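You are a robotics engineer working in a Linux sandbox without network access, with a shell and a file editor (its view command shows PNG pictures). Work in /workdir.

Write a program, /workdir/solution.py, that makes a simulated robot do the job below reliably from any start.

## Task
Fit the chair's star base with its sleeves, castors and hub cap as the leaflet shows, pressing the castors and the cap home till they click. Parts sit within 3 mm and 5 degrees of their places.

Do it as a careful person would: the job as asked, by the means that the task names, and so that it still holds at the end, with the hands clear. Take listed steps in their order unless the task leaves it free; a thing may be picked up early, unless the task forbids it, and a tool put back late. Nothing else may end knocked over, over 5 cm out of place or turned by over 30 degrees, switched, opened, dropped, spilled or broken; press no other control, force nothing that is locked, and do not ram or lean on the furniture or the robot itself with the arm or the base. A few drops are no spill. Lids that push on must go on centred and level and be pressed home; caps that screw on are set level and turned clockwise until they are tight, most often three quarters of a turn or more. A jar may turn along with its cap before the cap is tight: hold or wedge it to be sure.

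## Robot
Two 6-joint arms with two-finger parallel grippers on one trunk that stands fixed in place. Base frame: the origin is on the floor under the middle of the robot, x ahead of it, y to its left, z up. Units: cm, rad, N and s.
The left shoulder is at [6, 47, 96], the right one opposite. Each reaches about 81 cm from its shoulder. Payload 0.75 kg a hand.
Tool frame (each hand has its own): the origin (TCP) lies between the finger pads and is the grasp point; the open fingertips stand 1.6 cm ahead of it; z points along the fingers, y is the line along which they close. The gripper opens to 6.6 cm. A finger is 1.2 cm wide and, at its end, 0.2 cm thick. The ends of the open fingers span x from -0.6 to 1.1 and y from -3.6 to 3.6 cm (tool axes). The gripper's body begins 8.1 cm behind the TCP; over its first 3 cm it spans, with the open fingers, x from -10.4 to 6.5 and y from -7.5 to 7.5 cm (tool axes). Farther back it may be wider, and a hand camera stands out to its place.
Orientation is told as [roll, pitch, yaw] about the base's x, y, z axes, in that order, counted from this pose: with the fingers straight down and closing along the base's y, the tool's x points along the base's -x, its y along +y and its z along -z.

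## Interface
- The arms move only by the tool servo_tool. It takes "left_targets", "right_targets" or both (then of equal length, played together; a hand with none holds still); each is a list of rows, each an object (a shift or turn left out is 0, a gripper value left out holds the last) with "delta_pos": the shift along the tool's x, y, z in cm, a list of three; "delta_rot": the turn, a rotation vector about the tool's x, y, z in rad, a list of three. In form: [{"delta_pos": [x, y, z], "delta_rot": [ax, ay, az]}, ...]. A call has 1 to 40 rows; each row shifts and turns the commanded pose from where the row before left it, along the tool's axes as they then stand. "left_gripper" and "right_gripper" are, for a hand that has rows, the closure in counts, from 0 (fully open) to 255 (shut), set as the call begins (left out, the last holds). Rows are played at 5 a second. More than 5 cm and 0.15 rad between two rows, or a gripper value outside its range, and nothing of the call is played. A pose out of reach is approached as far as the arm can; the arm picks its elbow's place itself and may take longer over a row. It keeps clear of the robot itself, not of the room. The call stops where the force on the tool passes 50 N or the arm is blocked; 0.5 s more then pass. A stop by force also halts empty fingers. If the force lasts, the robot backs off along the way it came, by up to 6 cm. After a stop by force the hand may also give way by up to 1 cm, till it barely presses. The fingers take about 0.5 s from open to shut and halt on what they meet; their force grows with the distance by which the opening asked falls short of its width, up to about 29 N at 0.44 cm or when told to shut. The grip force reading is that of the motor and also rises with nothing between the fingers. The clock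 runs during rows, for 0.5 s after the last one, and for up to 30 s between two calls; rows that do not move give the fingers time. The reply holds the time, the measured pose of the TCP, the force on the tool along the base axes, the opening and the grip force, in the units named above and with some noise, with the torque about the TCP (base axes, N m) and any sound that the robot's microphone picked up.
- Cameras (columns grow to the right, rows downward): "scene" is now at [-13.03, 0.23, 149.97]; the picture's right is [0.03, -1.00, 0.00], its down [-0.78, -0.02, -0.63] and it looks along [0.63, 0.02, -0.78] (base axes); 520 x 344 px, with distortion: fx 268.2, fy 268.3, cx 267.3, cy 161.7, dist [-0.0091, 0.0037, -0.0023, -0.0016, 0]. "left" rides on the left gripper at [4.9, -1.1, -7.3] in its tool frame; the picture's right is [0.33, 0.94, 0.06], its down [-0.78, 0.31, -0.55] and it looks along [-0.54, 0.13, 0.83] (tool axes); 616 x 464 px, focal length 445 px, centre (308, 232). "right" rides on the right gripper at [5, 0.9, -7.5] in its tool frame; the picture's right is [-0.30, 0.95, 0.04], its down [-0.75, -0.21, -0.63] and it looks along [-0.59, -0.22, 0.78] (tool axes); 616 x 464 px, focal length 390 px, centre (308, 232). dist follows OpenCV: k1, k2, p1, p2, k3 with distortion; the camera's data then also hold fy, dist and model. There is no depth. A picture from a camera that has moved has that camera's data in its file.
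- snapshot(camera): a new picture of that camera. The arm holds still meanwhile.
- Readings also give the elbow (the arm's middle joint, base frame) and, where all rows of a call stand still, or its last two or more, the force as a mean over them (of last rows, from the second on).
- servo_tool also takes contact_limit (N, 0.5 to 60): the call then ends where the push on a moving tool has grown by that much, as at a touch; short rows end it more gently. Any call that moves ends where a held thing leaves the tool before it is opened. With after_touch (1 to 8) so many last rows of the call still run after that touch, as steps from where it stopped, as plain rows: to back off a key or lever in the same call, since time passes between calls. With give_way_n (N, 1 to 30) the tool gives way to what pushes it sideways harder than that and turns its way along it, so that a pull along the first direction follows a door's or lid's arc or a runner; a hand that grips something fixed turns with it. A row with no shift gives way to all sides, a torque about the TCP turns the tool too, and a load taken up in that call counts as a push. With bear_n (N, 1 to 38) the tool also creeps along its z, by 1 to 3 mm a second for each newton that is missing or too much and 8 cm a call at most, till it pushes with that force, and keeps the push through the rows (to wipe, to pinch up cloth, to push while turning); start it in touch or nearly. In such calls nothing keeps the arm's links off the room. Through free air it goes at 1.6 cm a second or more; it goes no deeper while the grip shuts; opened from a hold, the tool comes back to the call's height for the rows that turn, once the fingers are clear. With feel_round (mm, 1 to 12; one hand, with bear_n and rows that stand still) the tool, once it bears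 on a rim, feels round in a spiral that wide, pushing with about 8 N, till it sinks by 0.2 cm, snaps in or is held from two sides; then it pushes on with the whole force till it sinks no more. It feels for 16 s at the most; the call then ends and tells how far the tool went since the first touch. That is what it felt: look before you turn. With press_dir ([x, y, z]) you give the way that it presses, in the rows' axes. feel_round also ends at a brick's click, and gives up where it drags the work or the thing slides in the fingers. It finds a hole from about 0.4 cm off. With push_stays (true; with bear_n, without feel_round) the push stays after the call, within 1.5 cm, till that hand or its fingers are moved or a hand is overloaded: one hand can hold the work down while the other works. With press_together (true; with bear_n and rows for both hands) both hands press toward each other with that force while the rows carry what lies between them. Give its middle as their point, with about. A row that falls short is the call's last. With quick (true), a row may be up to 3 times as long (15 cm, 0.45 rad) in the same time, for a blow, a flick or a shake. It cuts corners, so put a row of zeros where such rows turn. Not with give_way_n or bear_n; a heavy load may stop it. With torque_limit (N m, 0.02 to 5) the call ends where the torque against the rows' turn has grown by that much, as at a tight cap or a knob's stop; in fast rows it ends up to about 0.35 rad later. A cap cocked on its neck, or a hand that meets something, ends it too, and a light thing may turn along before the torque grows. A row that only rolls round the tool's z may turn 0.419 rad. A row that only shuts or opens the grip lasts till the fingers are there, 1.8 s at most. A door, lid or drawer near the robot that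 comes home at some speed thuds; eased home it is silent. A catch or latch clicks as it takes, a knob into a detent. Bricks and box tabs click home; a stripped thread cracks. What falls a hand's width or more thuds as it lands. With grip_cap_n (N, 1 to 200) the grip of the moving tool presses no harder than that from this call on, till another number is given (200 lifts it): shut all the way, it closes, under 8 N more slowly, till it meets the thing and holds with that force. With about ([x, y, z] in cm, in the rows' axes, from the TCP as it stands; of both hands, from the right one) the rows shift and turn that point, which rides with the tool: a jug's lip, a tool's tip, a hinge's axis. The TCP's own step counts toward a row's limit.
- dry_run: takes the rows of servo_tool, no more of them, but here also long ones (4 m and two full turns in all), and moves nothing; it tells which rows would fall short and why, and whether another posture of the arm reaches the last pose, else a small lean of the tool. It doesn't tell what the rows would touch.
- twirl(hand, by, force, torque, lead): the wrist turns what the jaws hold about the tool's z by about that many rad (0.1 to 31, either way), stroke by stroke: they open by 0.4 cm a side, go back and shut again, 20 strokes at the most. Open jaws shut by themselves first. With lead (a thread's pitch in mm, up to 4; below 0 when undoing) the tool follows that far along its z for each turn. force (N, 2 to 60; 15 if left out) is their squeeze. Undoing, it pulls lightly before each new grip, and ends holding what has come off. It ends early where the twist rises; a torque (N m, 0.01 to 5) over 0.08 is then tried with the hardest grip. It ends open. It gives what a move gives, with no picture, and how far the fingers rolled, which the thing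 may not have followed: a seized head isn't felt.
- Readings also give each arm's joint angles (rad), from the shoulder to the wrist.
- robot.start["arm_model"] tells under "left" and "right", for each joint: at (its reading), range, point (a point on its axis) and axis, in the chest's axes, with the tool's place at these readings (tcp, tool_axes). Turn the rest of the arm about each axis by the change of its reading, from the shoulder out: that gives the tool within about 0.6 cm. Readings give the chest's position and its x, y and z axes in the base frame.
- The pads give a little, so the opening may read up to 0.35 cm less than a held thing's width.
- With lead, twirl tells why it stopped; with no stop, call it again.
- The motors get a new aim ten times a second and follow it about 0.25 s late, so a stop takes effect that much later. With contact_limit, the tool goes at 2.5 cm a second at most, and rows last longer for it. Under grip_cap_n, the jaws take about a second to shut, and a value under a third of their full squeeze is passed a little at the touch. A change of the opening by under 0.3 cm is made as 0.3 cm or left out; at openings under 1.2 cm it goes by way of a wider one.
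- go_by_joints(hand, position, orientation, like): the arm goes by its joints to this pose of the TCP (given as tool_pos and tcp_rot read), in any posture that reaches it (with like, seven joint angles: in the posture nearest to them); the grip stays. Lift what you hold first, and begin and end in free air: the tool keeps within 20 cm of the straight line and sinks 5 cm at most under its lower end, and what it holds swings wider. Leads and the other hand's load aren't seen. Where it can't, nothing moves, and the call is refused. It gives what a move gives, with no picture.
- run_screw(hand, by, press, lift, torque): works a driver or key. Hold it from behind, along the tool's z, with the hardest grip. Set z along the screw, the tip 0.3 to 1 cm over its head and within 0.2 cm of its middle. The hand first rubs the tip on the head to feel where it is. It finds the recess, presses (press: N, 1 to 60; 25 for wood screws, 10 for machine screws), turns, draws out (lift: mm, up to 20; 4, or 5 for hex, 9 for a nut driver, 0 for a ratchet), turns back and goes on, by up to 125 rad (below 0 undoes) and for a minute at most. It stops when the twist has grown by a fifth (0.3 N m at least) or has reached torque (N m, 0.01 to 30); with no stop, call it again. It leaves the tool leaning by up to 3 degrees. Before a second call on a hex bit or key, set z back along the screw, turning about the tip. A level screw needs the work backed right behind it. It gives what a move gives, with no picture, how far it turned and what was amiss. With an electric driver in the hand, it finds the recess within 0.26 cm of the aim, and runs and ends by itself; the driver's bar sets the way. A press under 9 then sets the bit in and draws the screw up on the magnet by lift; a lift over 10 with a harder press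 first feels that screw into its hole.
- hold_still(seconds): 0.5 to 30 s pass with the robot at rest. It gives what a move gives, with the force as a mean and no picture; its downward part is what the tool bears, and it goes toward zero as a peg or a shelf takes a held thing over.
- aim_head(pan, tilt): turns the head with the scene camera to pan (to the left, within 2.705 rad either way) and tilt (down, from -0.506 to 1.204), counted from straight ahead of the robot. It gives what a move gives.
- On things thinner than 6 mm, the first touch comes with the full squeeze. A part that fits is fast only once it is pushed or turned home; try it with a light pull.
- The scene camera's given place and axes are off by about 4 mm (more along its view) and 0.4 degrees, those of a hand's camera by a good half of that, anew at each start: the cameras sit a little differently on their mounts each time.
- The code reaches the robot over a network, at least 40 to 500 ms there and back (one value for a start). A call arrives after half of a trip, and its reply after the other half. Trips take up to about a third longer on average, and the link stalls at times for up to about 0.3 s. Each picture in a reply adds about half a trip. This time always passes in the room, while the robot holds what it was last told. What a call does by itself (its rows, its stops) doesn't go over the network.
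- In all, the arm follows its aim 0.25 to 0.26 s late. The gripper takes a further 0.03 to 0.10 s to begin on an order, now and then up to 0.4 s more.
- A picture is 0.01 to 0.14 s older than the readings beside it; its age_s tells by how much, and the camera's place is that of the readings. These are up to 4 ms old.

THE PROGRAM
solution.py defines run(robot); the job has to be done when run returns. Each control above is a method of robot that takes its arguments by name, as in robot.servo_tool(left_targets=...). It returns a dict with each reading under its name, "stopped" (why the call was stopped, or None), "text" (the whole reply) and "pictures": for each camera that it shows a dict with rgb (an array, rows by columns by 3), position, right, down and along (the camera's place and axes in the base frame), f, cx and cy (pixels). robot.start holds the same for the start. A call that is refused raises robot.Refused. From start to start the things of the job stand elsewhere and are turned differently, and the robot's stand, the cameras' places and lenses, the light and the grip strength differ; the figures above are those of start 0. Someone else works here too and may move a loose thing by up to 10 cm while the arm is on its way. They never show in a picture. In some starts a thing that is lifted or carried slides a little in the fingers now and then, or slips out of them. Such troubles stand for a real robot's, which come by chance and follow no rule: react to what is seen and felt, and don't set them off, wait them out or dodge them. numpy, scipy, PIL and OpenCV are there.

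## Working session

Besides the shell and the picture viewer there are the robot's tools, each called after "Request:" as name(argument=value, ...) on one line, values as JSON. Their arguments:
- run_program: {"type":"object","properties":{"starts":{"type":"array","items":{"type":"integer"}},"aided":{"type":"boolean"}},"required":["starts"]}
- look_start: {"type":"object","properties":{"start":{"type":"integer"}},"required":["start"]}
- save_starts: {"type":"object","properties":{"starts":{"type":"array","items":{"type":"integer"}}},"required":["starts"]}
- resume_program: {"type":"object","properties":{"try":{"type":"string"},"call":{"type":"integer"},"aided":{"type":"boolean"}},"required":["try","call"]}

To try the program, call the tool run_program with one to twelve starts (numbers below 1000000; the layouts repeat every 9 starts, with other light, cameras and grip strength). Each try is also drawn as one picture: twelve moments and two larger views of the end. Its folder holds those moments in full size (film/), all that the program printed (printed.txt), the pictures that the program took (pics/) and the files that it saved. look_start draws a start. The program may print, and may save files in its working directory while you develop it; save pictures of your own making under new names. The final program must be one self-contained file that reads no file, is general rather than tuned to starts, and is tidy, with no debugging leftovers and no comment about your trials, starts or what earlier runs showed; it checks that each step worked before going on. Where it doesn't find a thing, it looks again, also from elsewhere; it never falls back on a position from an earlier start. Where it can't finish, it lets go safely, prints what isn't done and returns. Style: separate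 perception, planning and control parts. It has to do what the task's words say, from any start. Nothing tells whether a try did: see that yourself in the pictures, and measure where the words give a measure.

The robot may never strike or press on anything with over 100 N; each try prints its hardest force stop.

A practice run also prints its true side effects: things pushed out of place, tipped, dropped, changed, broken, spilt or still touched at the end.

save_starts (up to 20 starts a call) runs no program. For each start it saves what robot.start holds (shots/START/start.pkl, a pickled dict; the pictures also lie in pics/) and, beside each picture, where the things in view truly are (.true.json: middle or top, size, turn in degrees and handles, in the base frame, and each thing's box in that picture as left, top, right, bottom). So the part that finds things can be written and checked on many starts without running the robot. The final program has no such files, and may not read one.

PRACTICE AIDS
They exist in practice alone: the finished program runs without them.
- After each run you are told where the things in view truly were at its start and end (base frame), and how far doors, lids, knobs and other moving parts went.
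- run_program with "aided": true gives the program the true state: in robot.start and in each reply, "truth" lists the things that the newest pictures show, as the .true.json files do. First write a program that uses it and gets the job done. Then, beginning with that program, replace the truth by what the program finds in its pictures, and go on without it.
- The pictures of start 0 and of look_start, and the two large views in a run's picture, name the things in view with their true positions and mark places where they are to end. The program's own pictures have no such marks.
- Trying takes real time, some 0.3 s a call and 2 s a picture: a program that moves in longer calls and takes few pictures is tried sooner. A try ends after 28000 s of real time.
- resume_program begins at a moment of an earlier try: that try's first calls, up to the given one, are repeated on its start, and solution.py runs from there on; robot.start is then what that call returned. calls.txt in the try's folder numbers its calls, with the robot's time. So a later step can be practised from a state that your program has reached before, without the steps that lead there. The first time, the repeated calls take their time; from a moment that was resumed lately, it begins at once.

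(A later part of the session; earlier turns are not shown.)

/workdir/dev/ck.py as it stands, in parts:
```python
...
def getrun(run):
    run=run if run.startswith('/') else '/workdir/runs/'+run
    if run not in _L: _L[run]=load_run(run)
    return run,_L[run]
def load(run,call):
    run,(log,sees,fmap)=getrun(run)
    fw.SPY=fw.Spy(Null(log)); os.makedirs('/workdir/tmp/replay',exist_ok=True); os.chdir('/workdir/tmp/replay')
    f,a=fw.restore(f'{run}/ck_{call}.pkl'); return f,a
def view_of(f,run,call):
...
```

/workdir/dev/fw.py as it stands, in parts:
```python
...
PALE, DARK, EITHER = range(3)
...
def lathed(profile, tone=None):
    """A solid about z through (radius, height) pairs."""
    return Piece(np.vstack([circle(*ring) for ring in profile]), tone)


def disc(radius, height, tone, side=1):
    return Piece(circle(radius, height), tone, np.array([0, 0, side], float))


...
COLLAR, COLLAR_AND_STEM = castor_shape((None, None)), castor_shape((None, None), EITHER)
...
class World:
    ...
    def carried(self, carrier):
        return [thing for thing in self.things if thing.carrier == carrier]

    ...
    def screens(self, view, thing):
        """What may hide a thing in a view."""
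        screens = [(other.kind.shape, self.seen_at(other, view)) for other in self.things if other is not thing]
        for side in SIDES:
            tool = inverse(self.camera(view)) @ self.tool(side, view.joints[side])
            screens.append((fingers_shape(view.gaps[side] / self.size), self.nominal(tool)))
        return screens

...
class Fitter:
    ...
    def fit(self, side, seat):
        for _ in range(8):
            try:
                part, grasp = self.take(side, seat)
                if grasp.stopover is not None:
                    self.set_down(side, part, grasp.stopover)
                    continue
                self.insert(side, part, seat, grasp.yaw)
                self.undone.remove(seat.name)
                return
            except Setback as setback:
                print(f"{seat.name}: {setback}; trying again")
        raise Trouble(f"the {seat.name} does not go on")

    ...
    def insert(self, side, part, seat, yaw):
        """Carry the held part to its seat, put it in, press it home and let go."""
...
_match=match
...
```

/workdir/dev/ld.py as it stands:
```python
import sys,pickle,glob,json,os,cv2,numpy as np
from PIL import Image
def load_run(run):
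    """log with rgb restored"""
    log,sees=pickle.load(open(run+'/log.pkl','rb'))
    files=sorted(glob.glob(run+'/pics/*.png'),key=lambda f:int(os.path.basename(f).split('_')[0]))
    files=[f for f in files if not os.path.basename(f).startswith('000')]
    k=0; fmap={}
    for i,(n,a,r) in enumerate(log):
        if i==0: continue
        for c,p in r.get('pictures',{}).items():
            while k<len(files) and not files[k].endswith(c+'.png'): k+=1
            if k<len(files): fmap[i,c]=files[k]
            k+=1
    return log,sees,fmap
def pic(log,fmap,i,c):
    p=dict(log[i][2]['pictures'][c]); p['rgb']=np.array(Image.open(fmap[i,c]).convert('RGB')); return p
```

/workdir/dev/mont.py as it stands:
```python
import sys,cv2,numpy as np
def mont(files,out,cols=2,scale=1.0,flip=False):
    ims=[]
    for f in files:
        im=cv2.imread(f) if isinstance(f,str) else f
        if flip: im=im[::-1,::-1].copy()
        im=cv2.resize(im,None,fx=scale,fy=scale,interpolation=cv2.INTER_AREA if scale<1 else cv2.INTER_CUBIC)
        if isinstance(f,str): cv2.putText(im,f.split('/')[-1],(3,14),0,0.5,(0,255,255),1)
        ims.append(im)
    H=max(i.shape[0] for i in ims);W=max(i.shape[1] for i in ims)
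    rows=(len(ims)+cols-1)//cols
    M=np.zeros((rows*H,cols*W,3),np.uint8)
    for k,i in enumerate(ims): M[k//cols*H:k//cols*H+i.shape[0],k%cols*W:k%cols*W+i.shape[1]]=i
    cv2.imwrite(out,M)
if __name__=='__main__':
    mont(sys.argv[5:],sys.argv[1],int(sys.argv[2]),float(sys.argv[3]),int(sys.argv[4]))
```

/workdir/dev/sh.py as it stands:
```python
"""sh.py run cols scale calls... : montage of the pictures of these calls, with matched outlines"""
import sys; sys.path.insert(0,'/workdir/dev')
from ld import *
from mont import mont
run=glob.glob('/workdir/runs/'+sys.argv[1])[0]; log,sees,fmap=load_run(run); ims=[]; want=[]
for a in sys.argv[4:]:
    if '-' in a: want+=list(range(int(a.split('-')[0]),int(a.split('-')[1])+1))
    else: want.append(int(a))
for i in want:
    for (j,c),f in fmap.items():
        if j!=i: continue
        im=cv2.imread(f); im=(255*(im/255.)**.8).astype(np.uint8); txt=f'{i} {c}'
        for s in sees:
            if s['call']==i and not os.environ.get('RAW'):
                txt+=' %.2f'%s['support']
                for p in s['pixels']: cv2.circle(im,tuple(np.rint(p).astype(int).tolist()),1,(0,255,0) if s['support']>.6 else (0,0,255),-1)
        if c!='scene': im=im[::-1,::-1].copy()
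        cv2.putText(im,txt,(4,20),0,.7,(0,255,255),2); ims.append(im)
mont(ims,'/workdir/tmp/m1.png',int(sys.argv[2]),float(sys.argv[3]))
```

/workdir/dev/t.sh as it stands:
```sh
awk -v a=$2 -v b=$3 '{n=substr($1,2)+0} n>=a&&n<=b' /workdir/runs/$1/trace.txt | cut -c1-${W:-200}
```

```bash
cd /workdir && grep -E 'GRASP|PRINT|SABOT|HEIGHT|HOME|!!|COLLAR' runs/022_start3/trace.txt | awk '{k=$0; sub(/^\[[0-9]+ [0-9]+s\]/,"",k); if(k!=p) print; p=k}' | grep -v 'cost 0.[01]. hold tilt \(6\|17\) ' | sed 's/ [0-9]*s\]/]/; s/; trying again//' | awk '{n=substr($1,2)+0} n<395' | cut -c1-210
```

```text
[54] SABOTAGE sleeve of leg 5
[57] PRINT sleeve of leg 5: the part slipped out of the fingers
[57] GRASP sleeve [35.26 44.75 73.83] up [-0. -0. -1.] cost inf hold tilt 6 hand lean -6 facing -0 width 2.3 seat yaw -27
[74] HEIGHT 1.16 sleeve of leg 5 tip [-0.05 -0.02]
[79] HOME sleeve of leg 5 [ 0.05  0.02 -0.01] lean 1.0
[97] GRASP sleeve [35.22 44.74 73.86] up [-0. -0. -1.] cost inf hold tilt 6 hand lean -6 facing -0 width 2.3 seat yaw -32
[108] SABOTAGE sleeve of leg 1
[111] PRINT sleeve of leg 1: the part slipped out of the fingers
[111] GRASP sleeve [51.92 23.63 74.69] up [-0.98  0.03  0.19] cost 1.19 hold tilt 40 hand lean -39 facing 178 width 2.3 seat yaw -92
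[113] GRASP sleeve [51.93 23.62 74.75] up [-0.99  0.02  0.14] cost 1.27 hold tilt 43 hand lean -39 facing 179 width 2.3 seat yaw -92
[129] HEIGHT 2.07 sleeve of leg 1 tip [ 0.04 -0.23]
[138] HEIGHT 1.89 sleeve of leg 1 tip [-0.04 -0.  ]
[148] HEIGHT 1.97 sleeve of leg 1 tip [-0.02 -0.23]
[155] PRINT sleeve of leg 1: the part does not enter its seat
[155] GRASP sleeve [51.86 23.58 74.91] up [-0.98  0.03  0.2 ] cost 1.15 hold tilt 37 hand lean -41 facing 178 width 2.3 seat yaw -92
[157] GRASP sleeve [51.94 23.6  74.79] up [-0.98  0.03  0.2 ] cost 1.20 hold tilt 37 hand lean -41 facing 178 width 2.3 seat yaw -92
[172] HEIGHT 2.18 sleeve of leg 1 tip [ 0.41 -0.22]
[181] HEIGHT 1.09 sleeve of leg 1 tip [-0.01  0.17]
[186] HOME sleeve of leg 1 [ 0.    0.   -0.02] lean 1.2
[221] GRASP sleeve [35.26 44.69 73.91] up [-0. -0. -1.] cost inf hold tilt 6 hand lean -6 facing -0 width 2.3 seat yaw -32
[235] SABOTAGE sleeve of leg 2
[238] PRINT sleeve of leg 2: the part slipped out of the fingers
[238] GRASP sleeve [35.28 44.71 73.9 ] up [-0. -0. -1.] cost inf hold tilt 6 hand lean -6 facing -0 width 2.3 seat yaw -31
[238] GRASP sleeve [55.44 37.61 75.82] up [0.28 0.95 0.13] cost 1.60 hold tilt 52 hand lean -31 facing 74 width 2.3 seat yaw -92
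[240] GRASP sleeve [55.41 37.59 75.9 ] up [0.24 0.96 0.13] cost 1.50 hold tilt 52 hand lean -31 facing 76 width 2.3 seat yaw -92
[257] HEIGHT 0.98 sleeve of leg 2 tip [ 0.01 -0.02]
[262] HOME sleeve of leg 2 [ 0.03 -0.   -0.03] lean 1.4
[297] GRASP sleeve [35.27 44.7  73.89] up [-0. -0. -1.] cost inf hold tilt 6 hand lean -6 facing -0 width 2.3 seat yaw -31
[310] SABOTAGE sleeve of leg 3
[313] PRINT sleeve of leg 3: the part slipped out of the fingers
[313] GRASP sleeve [59.69 25.53 74.58] up [-0.15  0.96  0.22] cost 1.22 hold tilt 43 hand lean -34 facing 99 width 2.3 seat yaw -92
[315] GRASP sleeve [59.58 25.51 74.74] up [-0.13  0.98  0.15] cost 1.29 hold tilt 46 hand lean -36 facing 98 width 2.3 seat yaw -92
[331] HEIGHT 2.17 sleeve of leg 3 tip [ 0.44 -0.32]
[341] HEIGHT 2.15 sleeve of leg 3 tip [ 0.32 -0.35]
[349] HEIGHT 1.77 sleeve of leg 3 tip [-0.01 -0.17]
[356] PRINT sleeve of leg 3: the part does not enter its seat
[356] GRASP sleeve [59.59 25.56 74.78] up [-0.12  0.97  0.21] cost 1.23 hold tilt 43 hand lean -35 facing 97 width 2.3 seat yaw -92
[358] GRASP sleeve [59.5  25.49 74.67] up [-0.11  0.97  0.2 ] cost 1.30 hold tilt 46 hand lean -33 facing 96 width 2.3 seat yaw -92
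[377] HEIGHT 2.11 sleeve of leg 3 tip [ 0.29 -0.63]
[385] HEIGHT 1.11 sleeve of leg 3 tip [ 0.04 -0.07]
[390] HOME sleeve of leg 3 [-0.01 -0.01 -0.01] lean 1.3
[390] GRASP sleeve [35.3  44.71 73.89] up [-0. -0. -1.] cost inf hold tilt 6 hand lean -6 facing -0 width 2.3 seat yaw -62
[390] PRINT FAILED sleeve of leg 4 the left hand cannot get at a sleeve
```

```bash
cd /workdir && bash dev/t.sh 022_start3 113 139 | grep -v 'see base' | sed 's/ [0-9]*s\]/]/' | cut -c1-190; python3 dev/sh.py 022_start3 4 0.75 113-138
```

```text
[113]    see sleeve table left ok 0.99 93 step [-0.17  0.04 -0.05] [-0.4  3.1 -0.3] at [52.32 23.61 74.69] yaw 174.4 up [-0.99  0.02  0.14]
[113] GRASP sleeve [51.93 23.62 74.75] up [-0.99  0.02  0.14] cost 1.27 hold tilt 43 hand lean -39 facing 179 width 2.3 seat yaw -92
[114]    left 10 to [49.6 23.6 78.5] err [-0.03 -0.03 -0.13] rot 0.3  F [ 1. -0.  1.] gap 6.55
[115]    see sleeve table left ok 0.86 183 step [-0.13  0.05  0.11] [ 0.5 -3.  -0.3] at [52.24 23.58 74.81] yaw 173.7 up [-0.98  0.03  0.19]
[116]    left 5 to [50.7 23.6 75.5] err [ 0.03 -0.14  0.17] rot 0.3  F [-4.  3.  3.] gap 4.15
[117]    see sleeve table left ok 0.78 234 step [-0.03  0.01  0.  ] [ 0.1 -1.   0. ] at [52.24 23.57 74.83] yaw 174.1 up [-0.98  0.03  0.2 ]
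[119]    left 6 to [51.  23.4 79.8] err [-0.03  0.06 -0.21] rot 0.2  F [ 4. -2. -4.] gap 2.15
[120]    see sleeve hand left ok 0.79 190 step [-0.04 -0.02 -0.06] [-0.7 -3.6 -0.1] at [52.48 23.49 78.75] yaw 175.8 local [ 0.74 -0.01  1.62] up [-38.46   0.22]
[121]    left 24 to [47.8 30.6 88.4] err [-0.2   0.04 -0.11] rot 0.5  F [ 1. -0.  2.] gap 2.15
[122]    see sleeve hand left ok 0.84 190 step [-0.    0.01  0.06] [-0.9  3.5  0.4] at [47.74 30.63 86.62] yaw -91.2 local [ 0.7  -0.01  1.58] up [-41.95   0.85]
[123]    left 6 to [43.5 24.6 84.7] err [-0.13  0.22 -0.13] rot 0.7  F [1. 0. 2.] gap 2.15
[124]    left 3 to [43.5 24.6 83. ] err [-0.02  0.08 -0.07] rot 0.3  F [-2.  1.  2.] gap 2.15
[125]    see sleeve hand left ok 0.76 190 step [ 0.01  0.01 -0.01] [-0.1  0.  -0.1] at [43.53 24.18 81.25] yaw -91.3 local [0.7  0.   1.59] up [-41.99   0.95]
[126]    left 4 to [43.5 24.6 81.8] err [ 0.02  0.12 -0.11] rot 0.2  F [-1.  0.  2.] gap 2.15
[127]    left 1 to [43.5 24.6 81.8] err [ 0.06  0.04 -0.04] rot 0.3  F [-2.  1.  1.] gap 2.15
[128]    left 7 to [43.5 24.6 80.2] err [0.03 0.01 0.1 ] rot 0.3  F [-4.  2.  6.] gap 2.16
[129]    see sleeve hand left ok 0.63 194 step [0.33 0.01 0.92] [-0.5  2.5  0.1] at [43.61 23.71 79.54] yaw -91.5 local [-0.13  0.03  1.14] up [-44.48   1.27]
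[129] HEIGHT 2.07 sleeve of leg 1 tip [ 0.04 -0.23]
[130]    left 5 to [43.5 24.9 83.8] err [-0.01  0.07 -0.11] rot 0.5  F [ 5. -2. -3.] gap 2.16
[131]    see sleeve hand left ok 0.8 189 step [-0.27 -0.01 -1.  ] [-0.6 -1.5  0.2] at [43.55 24.35 82.02] yaw -91.4 local [ 0.73 -0.01  1.64] up [-42.93   1.69]
[132]    left 1 to [43.6 24.5 84.7] err [ 0.12  0.12 -0.02] rot 0.4  F [-1.  0. -3.] gap 2.16
[133]    left 3 to [43.6 24.5 83. ] err [-0.09  0.18 -0.25] rot 0.5  F [ 2. -0.  2.] gap 2.16
[134]    see sleeve hand left ok 0.78 187 step [ 0.03 -0.   -0.01] [-0.2  0.6  0.2] at [43.49 24.11 81.11] yaw -91.3 local [ 0.72 -0.01  1.67] up [-43.5   1.8]
[135]    left 3 to [43.5 24.6 81.8] err [ 0.05  0.09 -0.2 ] rot 0.4  F [ 1. -0.  2.] gap 2.16
[136]    left 1 to [43.5 24.6 81.8] err [ 0.05  0.08 -0.19] rot 0.5  F [ 3. -1. -2.] gap 2.16
[137]    left 6 to [43.5 24.6 80.2] err [-0.02  0.05 -0.05] rot 0.3  F [-2.  2.  3.] gap 2.16
[138]    see sleeve hand left ok 0.7 129 step [ 0.27 -0.    0.91] [-0.9  5.2  0.3] at [43.54 23.78 79.37] yaw -91.0 local [-0.07  0.02  1.21] up [-48.64   2.51]
[138] HEIGHT 1.89 sleeve of leg 1 tip [-0.04 -0.  ]
[139]    left 6 to [43.5 24.9 83.8] err [-0.13  0.11  0.03] rot 0.4  F [ 6. -2. -4.] gap 2.15
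```

View /workdir/tmp/m1.png

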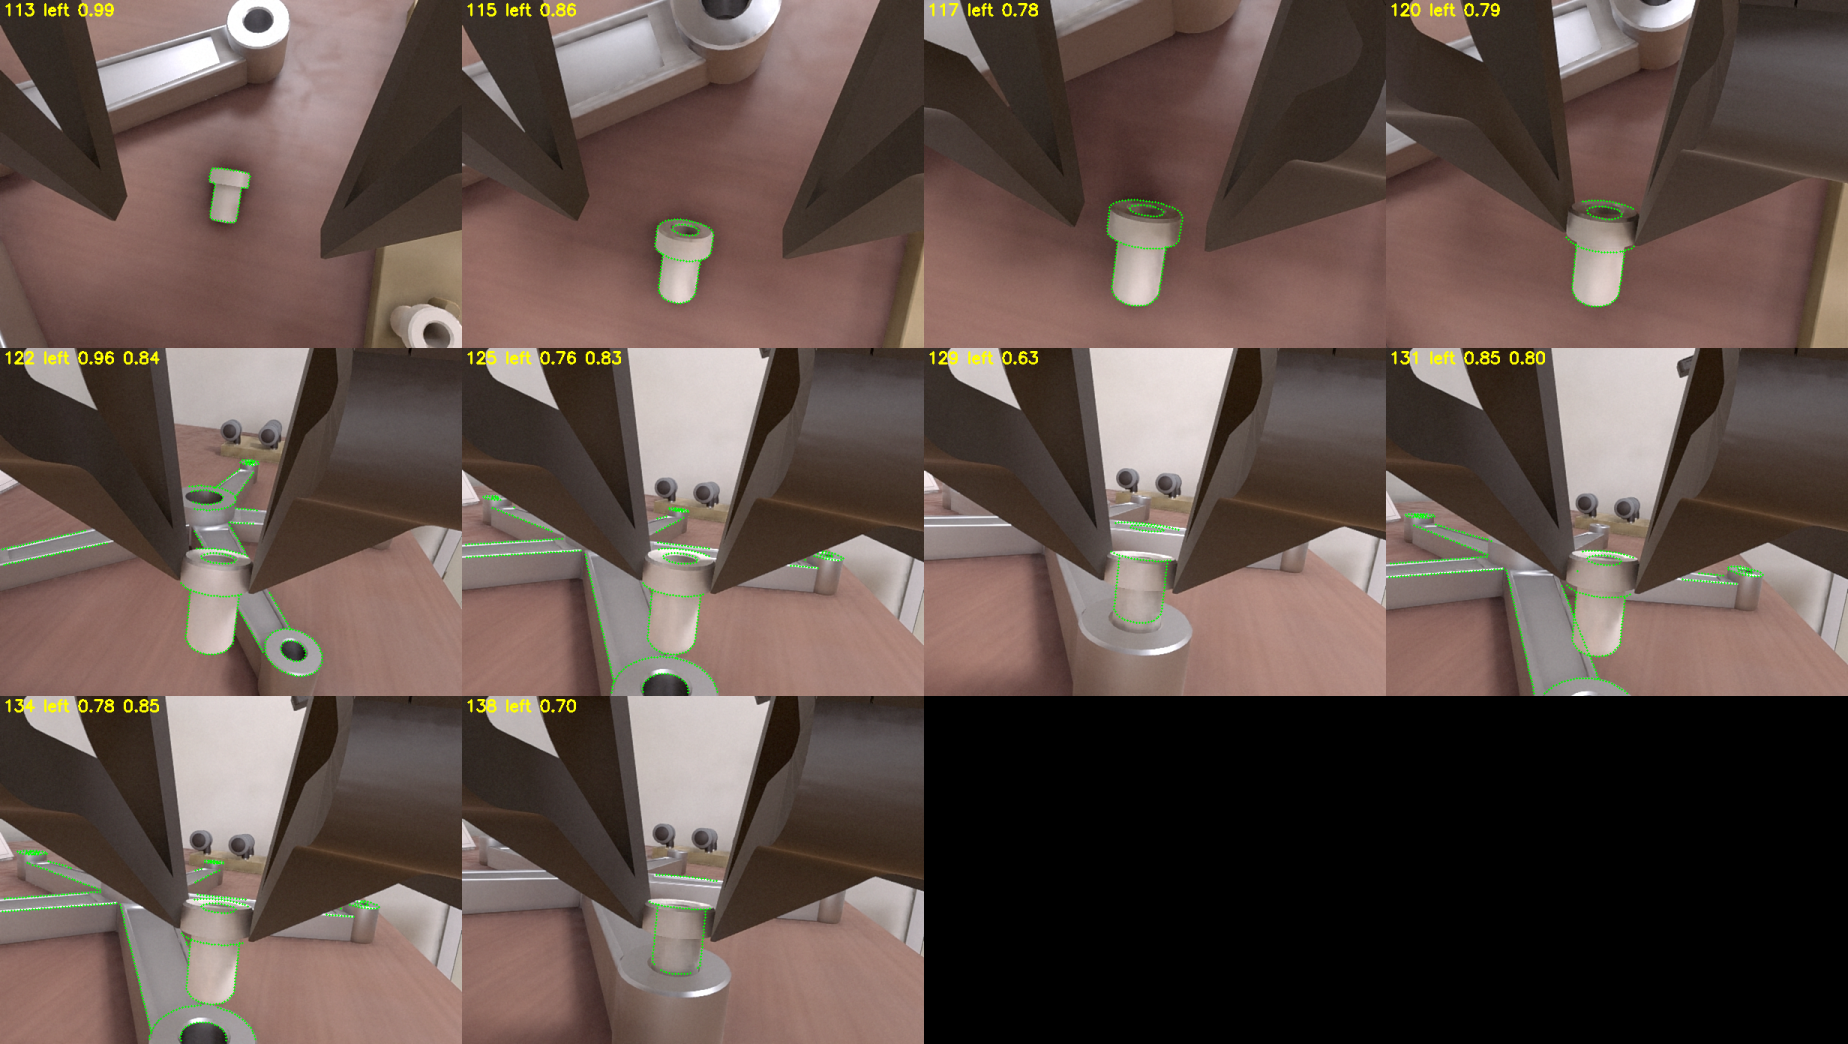

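```bash
cd /workdir && cat > tmp/a4.py <<'E'
import sys; sys.path.insert(0,'/workdir/dev')
from ck import *
P=fw._print
def shp(a,b): return [lathed([(1.174, 0), (1.174, 0.755), (1.15, 0.78)], a), disc(0.553, 0.78, DARK), lathed([(0.7, -2.15), (0.8, -2.0), (0.8, 0.1)], b)]
S={'PP':shp(PALE,PALE),'EP':shp(EITHER,PALE),'EE':shp(EITHER,EITHER)}
for run in sys.argv[1:]:
    r,(log,sees,fmap)=getrun(run); cks=sorted(int(f.split('_')[-1][:-4]) for f in glob.glob(r+'/ck_*')); res={k:[] for k in S}
    hs=[int(l.split()[0][1:]) for l in open(r+'/trace.txt') if 'HEIGHT' in l and 'sleeve' in l]
    for c in hs:
        s=[s for s in sees if s['call']==c and s.get('kind')=='sleeve'][0]
        f,a=load(run,max(k for k in cks if k<c)); w=f.world; v=view_of(f,run,c); part=w.carried('left')[0]
        for k in S:
            m=fw._match(v,S[k],s['frame'],s['doubt'],w.screens(v,part)); res[k].append('%.2f/%.1f'%(m.support,np.linalg.norm(m.step[:3])))
    for k in S: P(run,k,*res[k])
E
python3 tmp/a4.py 022_start3 022_start1 021_start105 021_start118 021_start122
```

```text
022_start3 PP 0.99/0.0 0.63/1.0 0.69/0.9 0.73/0.9 0.76/0.1 0.65/0.0 0.50/0.9 0.65/0.0 0.66/0.0 0.73/0.9 0.59/0.3 0.48/0.8
022_start3 EP 0.99/0.0 0.69/1.0 0.71/0.9 0.72/0.9 0.78/0.0 0.67/0.1 0.56/0.9 0.70/0.6 0.75/0.2 0.66/0.9 0.68/0.1 0.64/0.1
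022_start3 EE 0.99/0.0 0.81/1.0 0.88/1.0 0.88/0.9 0.88/0.1 0.75/0.1 0.92/0.9 0.84/0.0 0.84/0.0 0.84/0.9 0.83/0.1 0.99/0.3
022_start1 PP 0.98/0.0 0.99/0.0 0.69/0.0 0.69/0.0 0.66/0.2
022_start1 EP 0.98/0.0 0.99/0.0 0.71/0.0 0.70/0.0 0.69/0.1
022_start1 EE 0.98/0.0 0.99/0.0 0.84/0.0 0.83/0.0 0.76/0.0
021_start105 PP 1.00/0.0 0.99/0.0 0.98/0.0 1.00/0.0 0.99/0.0
021_start105 EP 1.00/0.0 0.99/0.0 0.98/0.0 0.99/0.0 0.99/0.0
021_start105 EE 1.00/0.0 0.99/0.0 0.98/0.0 0.99/0.0 0.99/0.0
021_start118 PP 0.96/0.0 0.96/0.0 0.96/0.0 0.93/0.0 0.93/0.0
021_start118 EP 0.96/0.0 0.94/0.0 0.93/0.0 0.93/0.0 0.95/0.0
021_start118 EE 0.96/0.0 0.94/0.0 0.93/0.0 0.93/0.0 0.95/0.0
021_start122 PP 0.99/0.0 0.99/0.0 0.99/0.0 0.99/0.0 0.97/0.0
021_start122 EP 0.99/0.0 1.00/0.0 1.00/0.0 1.00/0.0 0.98/0.0
021_start122 EE 0.99/0.0 1.00/0.0 1.00/0.0 1.00/0.0 0.98/0.0
```

```bash
cd /workdir && cat > dev/g.sh <<'E'
grep -E 'GRASP|PRINT|SABOT|HEIGHT|HOME|!!|COLLAR' /workdir/runs/$1/trace.txt | awk '{k=$0; sub(/^\[[0-9]+ [0-9]+s\]/,"",k); if(k!=p) print; p=k}' | grep -v 'cost 0.[0-3]. hold tilt \(6\|17\) ' | sed 's/ [0-9]*s\]/]/; s/; trying again//; s/  */ /g; s/; the commanded.*//; s/hold tilt/tilt/; s/hand lean/lean/' | awk -v a=${2:-0} -v b=${3:-9999} '{n=substr($1,2)+0} n>=a&&n<=b' | cut -c1-190
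E
bash dev/g.sh 022_start3 395
```

```text
[401] SABOTAGE castor of leg 5
[404] COLLAR turned by 180 up [ 0.15 -0.01 0.99]
[404] PRINT castor of leg 5: the part slipped out of the fingers
[406] COLLAR turned by 5 up [ 0.17 -0.02 0.99]
[425] HEIGHT 1.04 castor of leg 5 tip [-0.03 -0.12]
[430] !! servo_tool heard: snap
[435] HOME castor of leg 5 [-0.04 -0.03 0.05] lean 0.6
[455] COLLAR turned by 180 up [ 0.09 -0.01 1. ]
[463] !! servo_tool heard: thud
[464] SABOTAGE castor of leg 4
[467] COLLAR turned by 180 up [ 0.2 -0.69 0.69]
[467] PRINT castor of leg 4: the part slipped out of the fingers
[469] COLLAR turned by 6 up [ 0.18 -0.67 0.72]
[484] HEIGHT 1.21 castor of leg 4 tip [-0.17 0.01]
[522] PRINT FAILED castor of leg 4 the castor of leg 4 does not go home
[542] COLLAR turned by 3 up [ 0.13 -0.01 0.99]
[550] SABOTAGE castor of leg 3
[553] COLLAR turned by 5 up [0.17 0.01 0.99]
[553] PRINT castor of leg 3: the part slipped out of the fingers
[555] COLLAR turned by 5 up [ 0.18 -0.02 0.98]
[572] HEIGHT 2.16 castor of leg 3 tip [0.27 0.09]
[580] HEIGHT 1.15 castor of leg 3 tip [-0.13 -0. ]
[585] !! servo_tool heard: snap
[590] HOME castor of leg 3 [-0.01 0.06 0.06] lean 0.8
[610] COLLAR turned by 6 up [ 0.19 -0.01 0.98]
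[618] SABOTAGE castor of leg 2
[621] COLLAR turned by 45 up [ 0.16 -0.06 0.99]
[623] COLLAR turned by 14 up [ 0.94 -0.04 0.33]
[623] PRINT castor of leg 2: the part slipped out of the fingers
[623] GRASP castor [ 50.48 -39.15 78.92] up [ 0.94 -0.05 0.33] cost 0.77 tilt 34 lean -36 facing -2 width 4.5 seat yaw 14
[628] COLLAR turned by 42 up [ 0.18 -0.06 0.98]
[628] COLLAR turned by 180 up [-0.18 0.01 0.98]
[628] COLLAR turned by 180 up [ 0.9 -0.12 0.41]
[630] COLLAR turned by 8 up [ 0.16 -0.03 0.99]
[630] PRINT castor of leg 2: the part is not where it was
[632] COLLAR turned by 8 up [ 0.17 -0.03 0.99]
[648] HEIGHT 1.31 castor of leg 2 tip [-0.09 -0.01]
[652] !! servo_tool heard: snap
[657] HOME castor of leg 2 [0.04 0.02 0.03] lean 0.8
[659] COLLAR turned by 6 up [ 0.19 -0.02 0.98]
[667] SABOTAGE castor of leg 1
[670] COLLAR turned by 45 up [0.17 0.01 0.99]
[672] PRINT castor of leg 1: the part slipped out of the fingers
[672] GRASP castor [ 58.28 -39.62 78.8 ] up [0.83 0.02 0.56] cost 1.10 tilt 49 lean -7 facing -3 width 4.5 seat yaw 124
[674] COLLAR turned by 10 up [0.7 0.02 0.71]
[674] GRASP castor [ 58.34 -39.73 78.83] up [0.7 0.02 0.71] cost 0.57 tilt 34 lean -10 facing -3 width 4.5 seat yaw 64
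[689] HEIGHT 1.14 castor of leg 1 tip [-0.12 -0.02]
[693] !! servo_tool heard: snap
[698] HOME castor of leg 1 [0.03 0.04 0.06] lean 0.9
[699] GRASP cap [51.86 41.23 74.74] up [0. 0. 1.] cost 0.70 tilt 29 lean 29 facing -76 width 5.6 seat yaw -45
[701] GRASP cap [51.86 41.31 74.67] up [-0. 0. 1.] cost 0.70 tilt 29 lean 29 facing -61 width 5.6 seat yaw -45
[712] SABOTAGE hub cap
[715] PRINT hub cap: the part slipped out of the fingers
[715] GRASP cap [54.26 40.97 74.76] up [0. 0. 1.] cost 0.69 tilt 29 lean 29 facing -75 width 5.6 seat yaw -45
[717] GRASP cap [54.27 40.97 74.69] up [-0. -0. 1.] cost 0.69 tilt 29 lean 29 facing -76 width 5.6 seat yaw -45
[732] HEIGHT 0.33 hub cap tip [-0.03 -0.02]
[741] !! servo_tool heard: snap
[745] HOME hub cap [ 0.05 -0.02 -0.06] lean 1.8
[749] PRINT Not done: sleeve of leg 4, castor of leg 4
```

```bash
cd /workdir && bash dev/g.sh 022_start1 0 460
```

```text
[46] !! servo_tool heard: thud, thud
[46] SABOTAGE sleeve of leg 5
[77] PRINT sleeve of leg 5: the part slipped out of the fingers
[94] HEIGHT 1.22 sleeve of leg 5 tip [ 0.04 -0.07]
[99] HOME sleeve of leg 5 [ 0.03 -0.01 -0.01] lean 1.4
[128] SABOTAGE sleeve of leg 1
[159] PRINT sleeve of leg 1: the part slipped out of the fingers
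[159] GRASP sleeve [38.42 31.59 74.09] up [ 0.01 -0. -1. ] cost inf tilt 6 lean -6 facing -0 width 2.3 seat yaw -30
[176] HEIGHT 1.28 sleeve of leg 1 tip [0.05 0.01]
[181] HOME sleeve of leg 1 [ 0.01 0.01 -0.01] lean 1.3
[199] GRASP sleeve [38.41 31.58 74.1 ] up [ 0.01 -0. -1. ] cost inf tilt 6 lean -6 facing -0 width 2.3 seat yaw -30
[210] SABOTAGE sleeve of leg 2
[241] PRINT sleeve of leg 2: the part slipped out of the fingers
[241] GRASP sleeve [38.44 31.6 74.14] up [ 0.01 -0. -1. ] cost inf tilt 6 lean -6 facing 0 width 2.3 seat yaw -30
[241] GRASP sleeve [46.37 36.3 76.09] up [-0.97 0.15 0.19] cost 1.85 tilt 77 lean 2 facing -9 width 2.3 STOPOVER [31.91 15.44 74.78] up [0. 0.98 0.18]
[243] GRASP sleeve [46.33 36.3 76.1 ] up [-0.97 0.16 0.19] cost 1.85 tilt 77 lean 2 facing -9 width 2.3 STOPOVER [31.91 15.44 74.78] up [0. 0.98 0.18]
[255] GRASP sleeve [31.91 15.85 74.85] up [0. 0.98 0.18] cost 1.15 tilt 40 lean -40 facing 90 width 2.3 seat yaw -90
[257] GRASP sleeve [31.88 15.83 74.9 ] up [-0. 0.98 0.19] cost 1.16 tilt 40 lean -39 facing 90 width 2.3 seat yaw -90
[272] HEIGHT 2.32 sleeve of leg 2 tip [ 0.4 -0.36]
[281] HEIGHT 2.32 sleeve of leg 2 tip [ 0.38 -0.33]
[289] HEIGHT 1.21 sleeve of leg 2 tip [0.03 0.47]
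[294] HOME sleeve of leg 2 [ 0. -0.02 -0.03] lean 1.8
[312] GRASP sleeve [38.44 31.59 74.19] up [ 0.01 -0. -1. ] cost inf tilt 6 lean -6 facing 0 width 2.3 seat yaw -30
[312] PRINT FAILED sleeve of leg 3 the left hand cannot get at a sleeve
[312] GRASP sleeve [38.44 31.59 74.19] up [ 0.01 -0. -1. ] cost inf tilt 6 lean -6 facing 0 width 2.3 seat yaw -65
[312] PRINT FAILED sleeve of leg 4 the left hand cannot get at a sleeve
[323] SABOTAGE castor of leg 5
[326] PRINT castor of leg 5: the part slipped out of the fingers
[343] HEIGHT 1.04 castor of leg 5 tip [-0.24 -0.06]
[344] !! servo_tool heard: snap
[349] HOME castor of leg 5 [-0.03 -0.03 0.02] lean 1.4
[369] COLLAR turned by 3 up [ 0.14 -0. 0.99]
[378] SABOTAGE castor of leg 4
[381] COLLAR turned by 5 up [0.15 0.05 0.99]
[381] PRINT castor of leg 4: the part slipped out of the fingers
[383] COLLAR turned by 8 up [0.16 0.04 0.99]
[398] HEIGHT 1.31 castor of leg 4 tip [-0. 0.02]
[415] COLLAR turned by 180 up [0.04 0.05 1. ]
[415] PRINT castor of leg 4: the part is not in its seat
[433] HEIGHT 1.40 castor of leg 4 tip [0.27 0.23]
[449] COLLAR turned by 180 up [-0.78 -0.62 -0.08]
[449] COLLAR turned by 82 up [-0.4 0.92 -0.06]
[449] PRINT castor of leg 4: the part is not in its seat
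[449] GRASP castor [ 32.95 -13.02 75.5 ] up [-0.4 0.92 -0.02] cost 3.09 tilt 89 lean -2 facing 113 width 4.9 STOPOVER [35.06 -9.8 75.93] up [ 0.87 -0.5 0. ]
[451] GRASP castor [ 32.87 -13.21 75.92] up [-0.42 0.91 -0. ] cost 3.08 tilt 89 lean -1 facing 145 width 4.9 STOPOVER [35.09 -9.79 75.93] up [ 0.87 -0.5 0. ]
```

View /workdir/runs/022_start1/film.png

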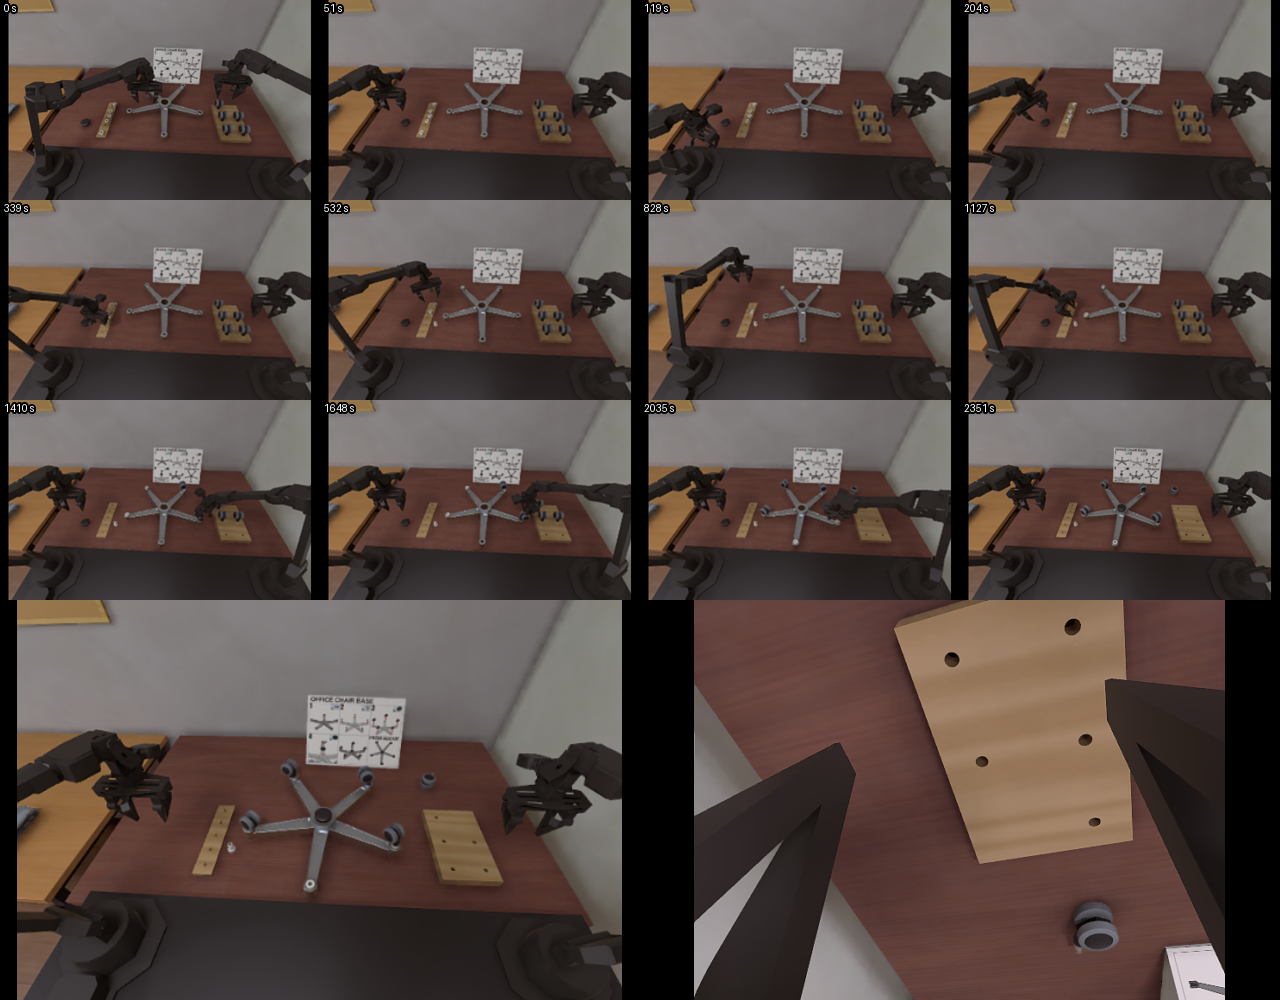

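```bash
cd /workdir && bash dev/g.sh 022_start1 460 | grep -v COLLAR;  bash dev/t.sh 022_start1 700 737 | sed 's/ [0-9]*s\]/]/; s/  */ /g' | cut -c1-170
```

```text
[463] GRASP castor [ 37.37 -12.89 75.93] up [ 0.87 -0.5 0. ] cost 1.82 tilt 37 lean -53 facing -30 width 4.9 seat yaw 14
[465] GRASP castor [ 37.34 -12.9 76.06] up [ 0.87 -0.5 0.01] cost 1.79 tilt 37 lean -52 facing -30 width 4.9 seat yaw 14
[484] HEIGHT 1.39 castor of leg 4 tip [-0.06 0.02]
[519] PRINT FAILED castor of leg 4 the castor of leg 4 does not go home
[548] SABOTAGE castor of leg 3
[551] PRINT castor of leg 3: the part slipped out of the fingers
[568] HEIGHT 1.31 castor of leg 3 tip [-0.27 -0.1 ]
[585] PRINT castor of leg 3: the part is not in its seat
[604] HEIGHT 1.21 castor of leg 3 tip [-0.06 -0.02]
[605] !! servo_tool heard: snap
[610] HOME castor of leg 3 [-0.01 0.01 -0. ] lean 1.4
[628] GRASP castor [ 54.64 -26.51 76.07] up [ 0.37 0.93 -0.02] cost 1.98 tilt 89 lean -2 facing 69 width 4.5 STOPOVER [ 57. -16.53 74.83] up [-0.96 0.26 -0.05]
[633] PRINT castor of leg 2: the part is not where it was
[633] GRASP castor [ 56.45 -27.84 76.09] up [0.76 0.36 0.53] cost 0.97 tilt 52 lean -6 facing 25 width 4.5 seat yaw -26
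[635] GRASP castor [ 56.58 -27.82 76.14] up [0.78 0.38 0.5 ] cost 1.09 tilt 52 lean -9 facing 25 width 4.5 seat yaw -26
[653] HEIGHT 1.30 castor of leg 2 tip [ 0.55 -0.23]
[670] PRINT castor of leg 2: the part is not in its seat
[670] GRASP castor [ 49.55 -19.44 75.78] up [-0.64 -0.77 -0. ] cost 2.23 tilt 52 lean -39 facing -130 width 4.9 seat yaw -22
[672] GRASP castor [ 49.45 -19.4 76.01] up [-0.67 -0.75 0. ] cost 2.69 tilt 67 lean -53 facing 168 width 4.9 STOPOVER [ 54.08 -16.06 75.33] up [-0.7 0.41 0.58]
[675] GRASP castor [ 49.51 -19.47 76.04] up [-0.64 -0.77 -0. ] cost 2.69 tilt 67 lean -53 facing 170 width 4.9 STOPOVER [ 54.08 -16.06 75.33] up [-0.7 0.41 0.58]
[706] HEIGHT 1.22 castor of leg 2 tip [0.17 0.29]
[708] !! servo_tool heard: snap
[713] HOME castor of leg 2 [ 0.03 -0. -0. ] lean 1.3
[713] GRASP castor [ 71.97 -37.26 76.08] up [-0.96 0.27 -0.01] cost 2.19 tilt 52 lean -39 facing 165 width 4.9 seat yaw 130
[715] GRASP castor [ 72.25 -37.16 76.08] up [-0.96 0.27 -0. ] cost 2.14 tilt 49 lean -41 facing 164 width 4.9 seat yaw 130
[737] PRINT FAILED castor of leg 1 the right camera does not find the base
[744] GRASP cap [38.37 51.53 74.9 ] up [0. 0. 1.] cost 0.50 tilt 17 lean 17 facing 44 width 5.6 seat yaw -45
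[746] GRASP cap [38.35 51.53 74.91] up [ 0. -0. 1.] cost 0.51 tilt 17 lean 17 facing 44 width 5.6 seat yaw -45
[754] SABOTAGE hub cap
[763] HEIGHT 0.34 hub cap tip [-0.07 0.04]
[773] !! servo_tool heard: snap
[777] HOME hub cap [ 0.07 -0.03 0.05] lean 0.1
[781] PRINT Not done: sleeve of leg 3, sleeve of leg 4, castor of leg 1, castor of leg 4
[700] right 3 to [ 40.8 -19.4 87.7] err [-0.11 0.08 -0.06] rot 0.3 F [0. 1. 1.] gap 4.6
[701] see castor hand right ok 0.8 300 step [ 0.03 -0.02 0.05] [0.1 0. 0.4] at [ 40.1 -19.94 83.03] yaw 39.5 local [ 2.31 -0.11 4.01] up [-19.11 -0.4 ]
[701] see base table right ok 1.0 131 step [-0. 0.02 -0.03] [0. 0. 0.] at [50.09 2.56 73.62] yaw 174.3 
[702] right 4 to [ 40.8 -19.4 86.4] err [-0.17 0.05 -0.1 ] rot 0.3 F [0. 1. 2.] gap 4.6
[703] right 1 to [ 40.8 -19.4 86.4] err [-0.14 0.07 -0.22] rot 0.4 F [-4. -3. -1.] gap 4.6
[704] right 1 to [ 40.8 -19.4 86.4] err [-0.13 0.03 -0.22] rot 0.5 F [-1. -1. -3.] gap 4.6
[705] right 6 to [ 40.8 -19.4 84.8] err [-0.03 0.07 -0.07] rot 0.0 F [1. 1. 2.] gap 4.6
[706] see castor hand right ok 0.8 303 step [ 0.16 0.03 -0.08] [ 0.4 -2.9 0.2] at [ 40.26 -19.83 80.13] yaw 40.0 local [ 2.18 -0.07 4.13] up [-16.2 -0.84]
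[706] HEIGHT 1.22 castor of leg 2 tip [0.17 0.29]
[707] right 5 to [ 40.8 -19.3 83.5] err [-0.07 0.04 -0.02] rot 0.4 push 6 F [ 0. -0. 3.] gap 4.6
[708] !! servo_tool heard: snap
[708] right 3 to [ 40.8 -19.3 83.5] err [-0.17 0.01 -0.09] rot 0.6 push 14 F [5. 4. 5.] gap 4.6
[711] right 6 to [ 40.8 -19.3 87.4] err [-0.06 0.02 0.06] rot 0.2 F [ 0. -0. -3.] gap 6.61
[712] right 4 to [ 34.3 -21.7 87.6] err [0.1 0.22 0.23] rot 0.4 F [ 4. 3. -1.] gap 6.61
[713] see base table right ok 0.96 312 step [ 0.2 0.21 -0.06] [ 0.1 0. -0.5] at [49.88 2.39 73.62] yaw 173.8 
[713] see castor base right ok 0.97 302 step [-0.02 0.02 -0. ] [ 0.1 1.4 -1.5] at [ 39.73 -20.11 78.91] yaw 37.8 local [ 7.66 23.47 5.29] up [-0.98 -0.91]
[713] HOME castor of leg 2 [ 0.03 -0. -0. ] lean 1.3
[713] GRASP castor [ 71.97 -37.26 76.08] up [-0.96 0.27 -0.01] cost 2.19 hold tilt 52 hand lean -39 facing 165 width 4.9 seat yaw 130
[713] GRASP castor [ 71.97 -37.26 76.08] up [-0.96 0.27 -0.01] cost 2.19 hold tilt 52 hand lean -39 facing 165 width 4.9 seat yaw 130
[714] right 23 to [ 71.6 -40.2 84.8] err [-0.03 -0.22 -0.11] rot 0.2 F [-7. -1. 1.] gap 6.61
[715] see castor table right ok 0.94 294 step [ 0.28 -0.19 -0.3 ] [ 0.3 0.5 -0.4] at [ 75.22 -39.61 76.08] yaw 74.1 up [-0.96 0.27 -0. ]
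[715] GRASP castor [ 72.25 -37.16 76.08] up [-0.96 0.27 -0. ] cost 2.14 hold tilt 49 hand lean -41 facing 164 width 4.9 seat yaw 130
[716] right 8 to [ 70. -36.6 81.3] err [-0.24 -0.14 -0. ] rot 0.4 F [ 8. 3. -3.] gap 6.61
[717] see castor table right ok 0.98 303 step [-0.12 -0.1 -0.03] [-0.1 0.4 0.4] at [ 75.2 -39.71 76.13] yaw 73.8 up [-0.96 0.28 -0. ]
[718] right 5 to [ 71.1 -36.9 78.2] err [-0.39 -0.23 -0.25] rot 0.6 F [-7. -2. 3.] gap 6.61
[719] see castor table right ok 0.97 302 step [-0. -0.03 -0.04] [-0.1 -0. 0.1] at [ 75.23 -39.73 76.15] yaw 73.8 up [-0.96 0.28 -0.01]
[720] right 1 to [ 71.2 -36.9 78.2] err [-0.43 -0.24 -0.37] rot 0.6 F [-7. -2. 3.] gap 6.61
[721] see castor table right ok 0.96 302 step [-0.03 -0. 0.01] [0. 0.1 0. ] at [ 75.21 -39.75 76.15] yaw 73.7 up [-0.96 0.28 -0. ]
[722] right 1 to [ 71.2 -37. 78.2] err [-0.26 -0.19 -0.45] rot 0.5 F [-7. -2. 2.] gap 6.61
[724] right 6 to [ 70.9 -37.1 81.8] err [-0.47 -0.23 -0.76] rot 1.1 F [-0. 0. -4.] gap 4.9
[725] see castor hand right ok 0.98 295 step [ 0.07 -0. -0.05] [-0.1 -0.9 -0.1] at [ 74.7 -40.18 79.32] yaw 74.4 local [2.66 1.45 4.45] up [-49.11 1.29]
[726] right 29 to [31.7 1.9 90.2] err [ 0.08 0.14 -0.34] rot 0.4 F [1. 1. 1.] gap 4.9
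[727] see base table right NO 0.0 0 step [0. 0. 0.] [0. 0. 0.] at [49.92 2.38 73.61] yaw 173.8 
[728] left 3 to [ 28. 42. 101.6] err [-0.07 -0.04 -0.09] rot 0.2 F [-0. -0. -3.] gap 6.61
[729] right 23 to [ 28. -42. 101.6] err [-0.14 0.14 0.08] rot 0.5 F [ 3. 1. -1.] gap 4.9
[730] see base table scene ok 0.93 252 step [-0.44 0.39 -0.02] [-0. 0. -0.7] at [49.84 2.55 73.61] yaw 174.2 
[731] right 24 to [31.7 2.1 89.8] err [ 0.29 -0.01 -0.46] rot 0.3 F [ 0. -1. 1.] gap 4.9
[732] see base table right NO 0.0 0 step [0. 0. 0.] [0. 0. 0.] at [49.84 2.55 73.61] yaw 174.2 
[733] left 3 to [ 28. 42. 101.6] err [-0.07 -0.02 -0.08] rot 0.2 F [ 1. -1. -2.] gap 6.61
[734] right 24 to [ 28. -42. 101.6] err [-0.22 0.28 0.04] rot 0.4 F [ 4. 1. -0.] gap 4.9
[735] see base table scene ok 0.92 247 step [-0.32 -0.84 -0.03] [-0. 0. -0.6] at [49.84 2.54 73.61] yaw 174.3 
[736] right 22 to [31.7 2.1 95.8] err [0.23 0.14 0.15] rot 0.8 F [-5. -7. -3.] gap 4.9
[737] see base table right NO 0.96 23 step [-0.03 0.16 -0.12] [ 0.2 -0. 0. ] at [49.84 2.54 73.61] yaw 174.3 
[737] PRINT FAILED castor of leg 1 the right camera does not find the base
```

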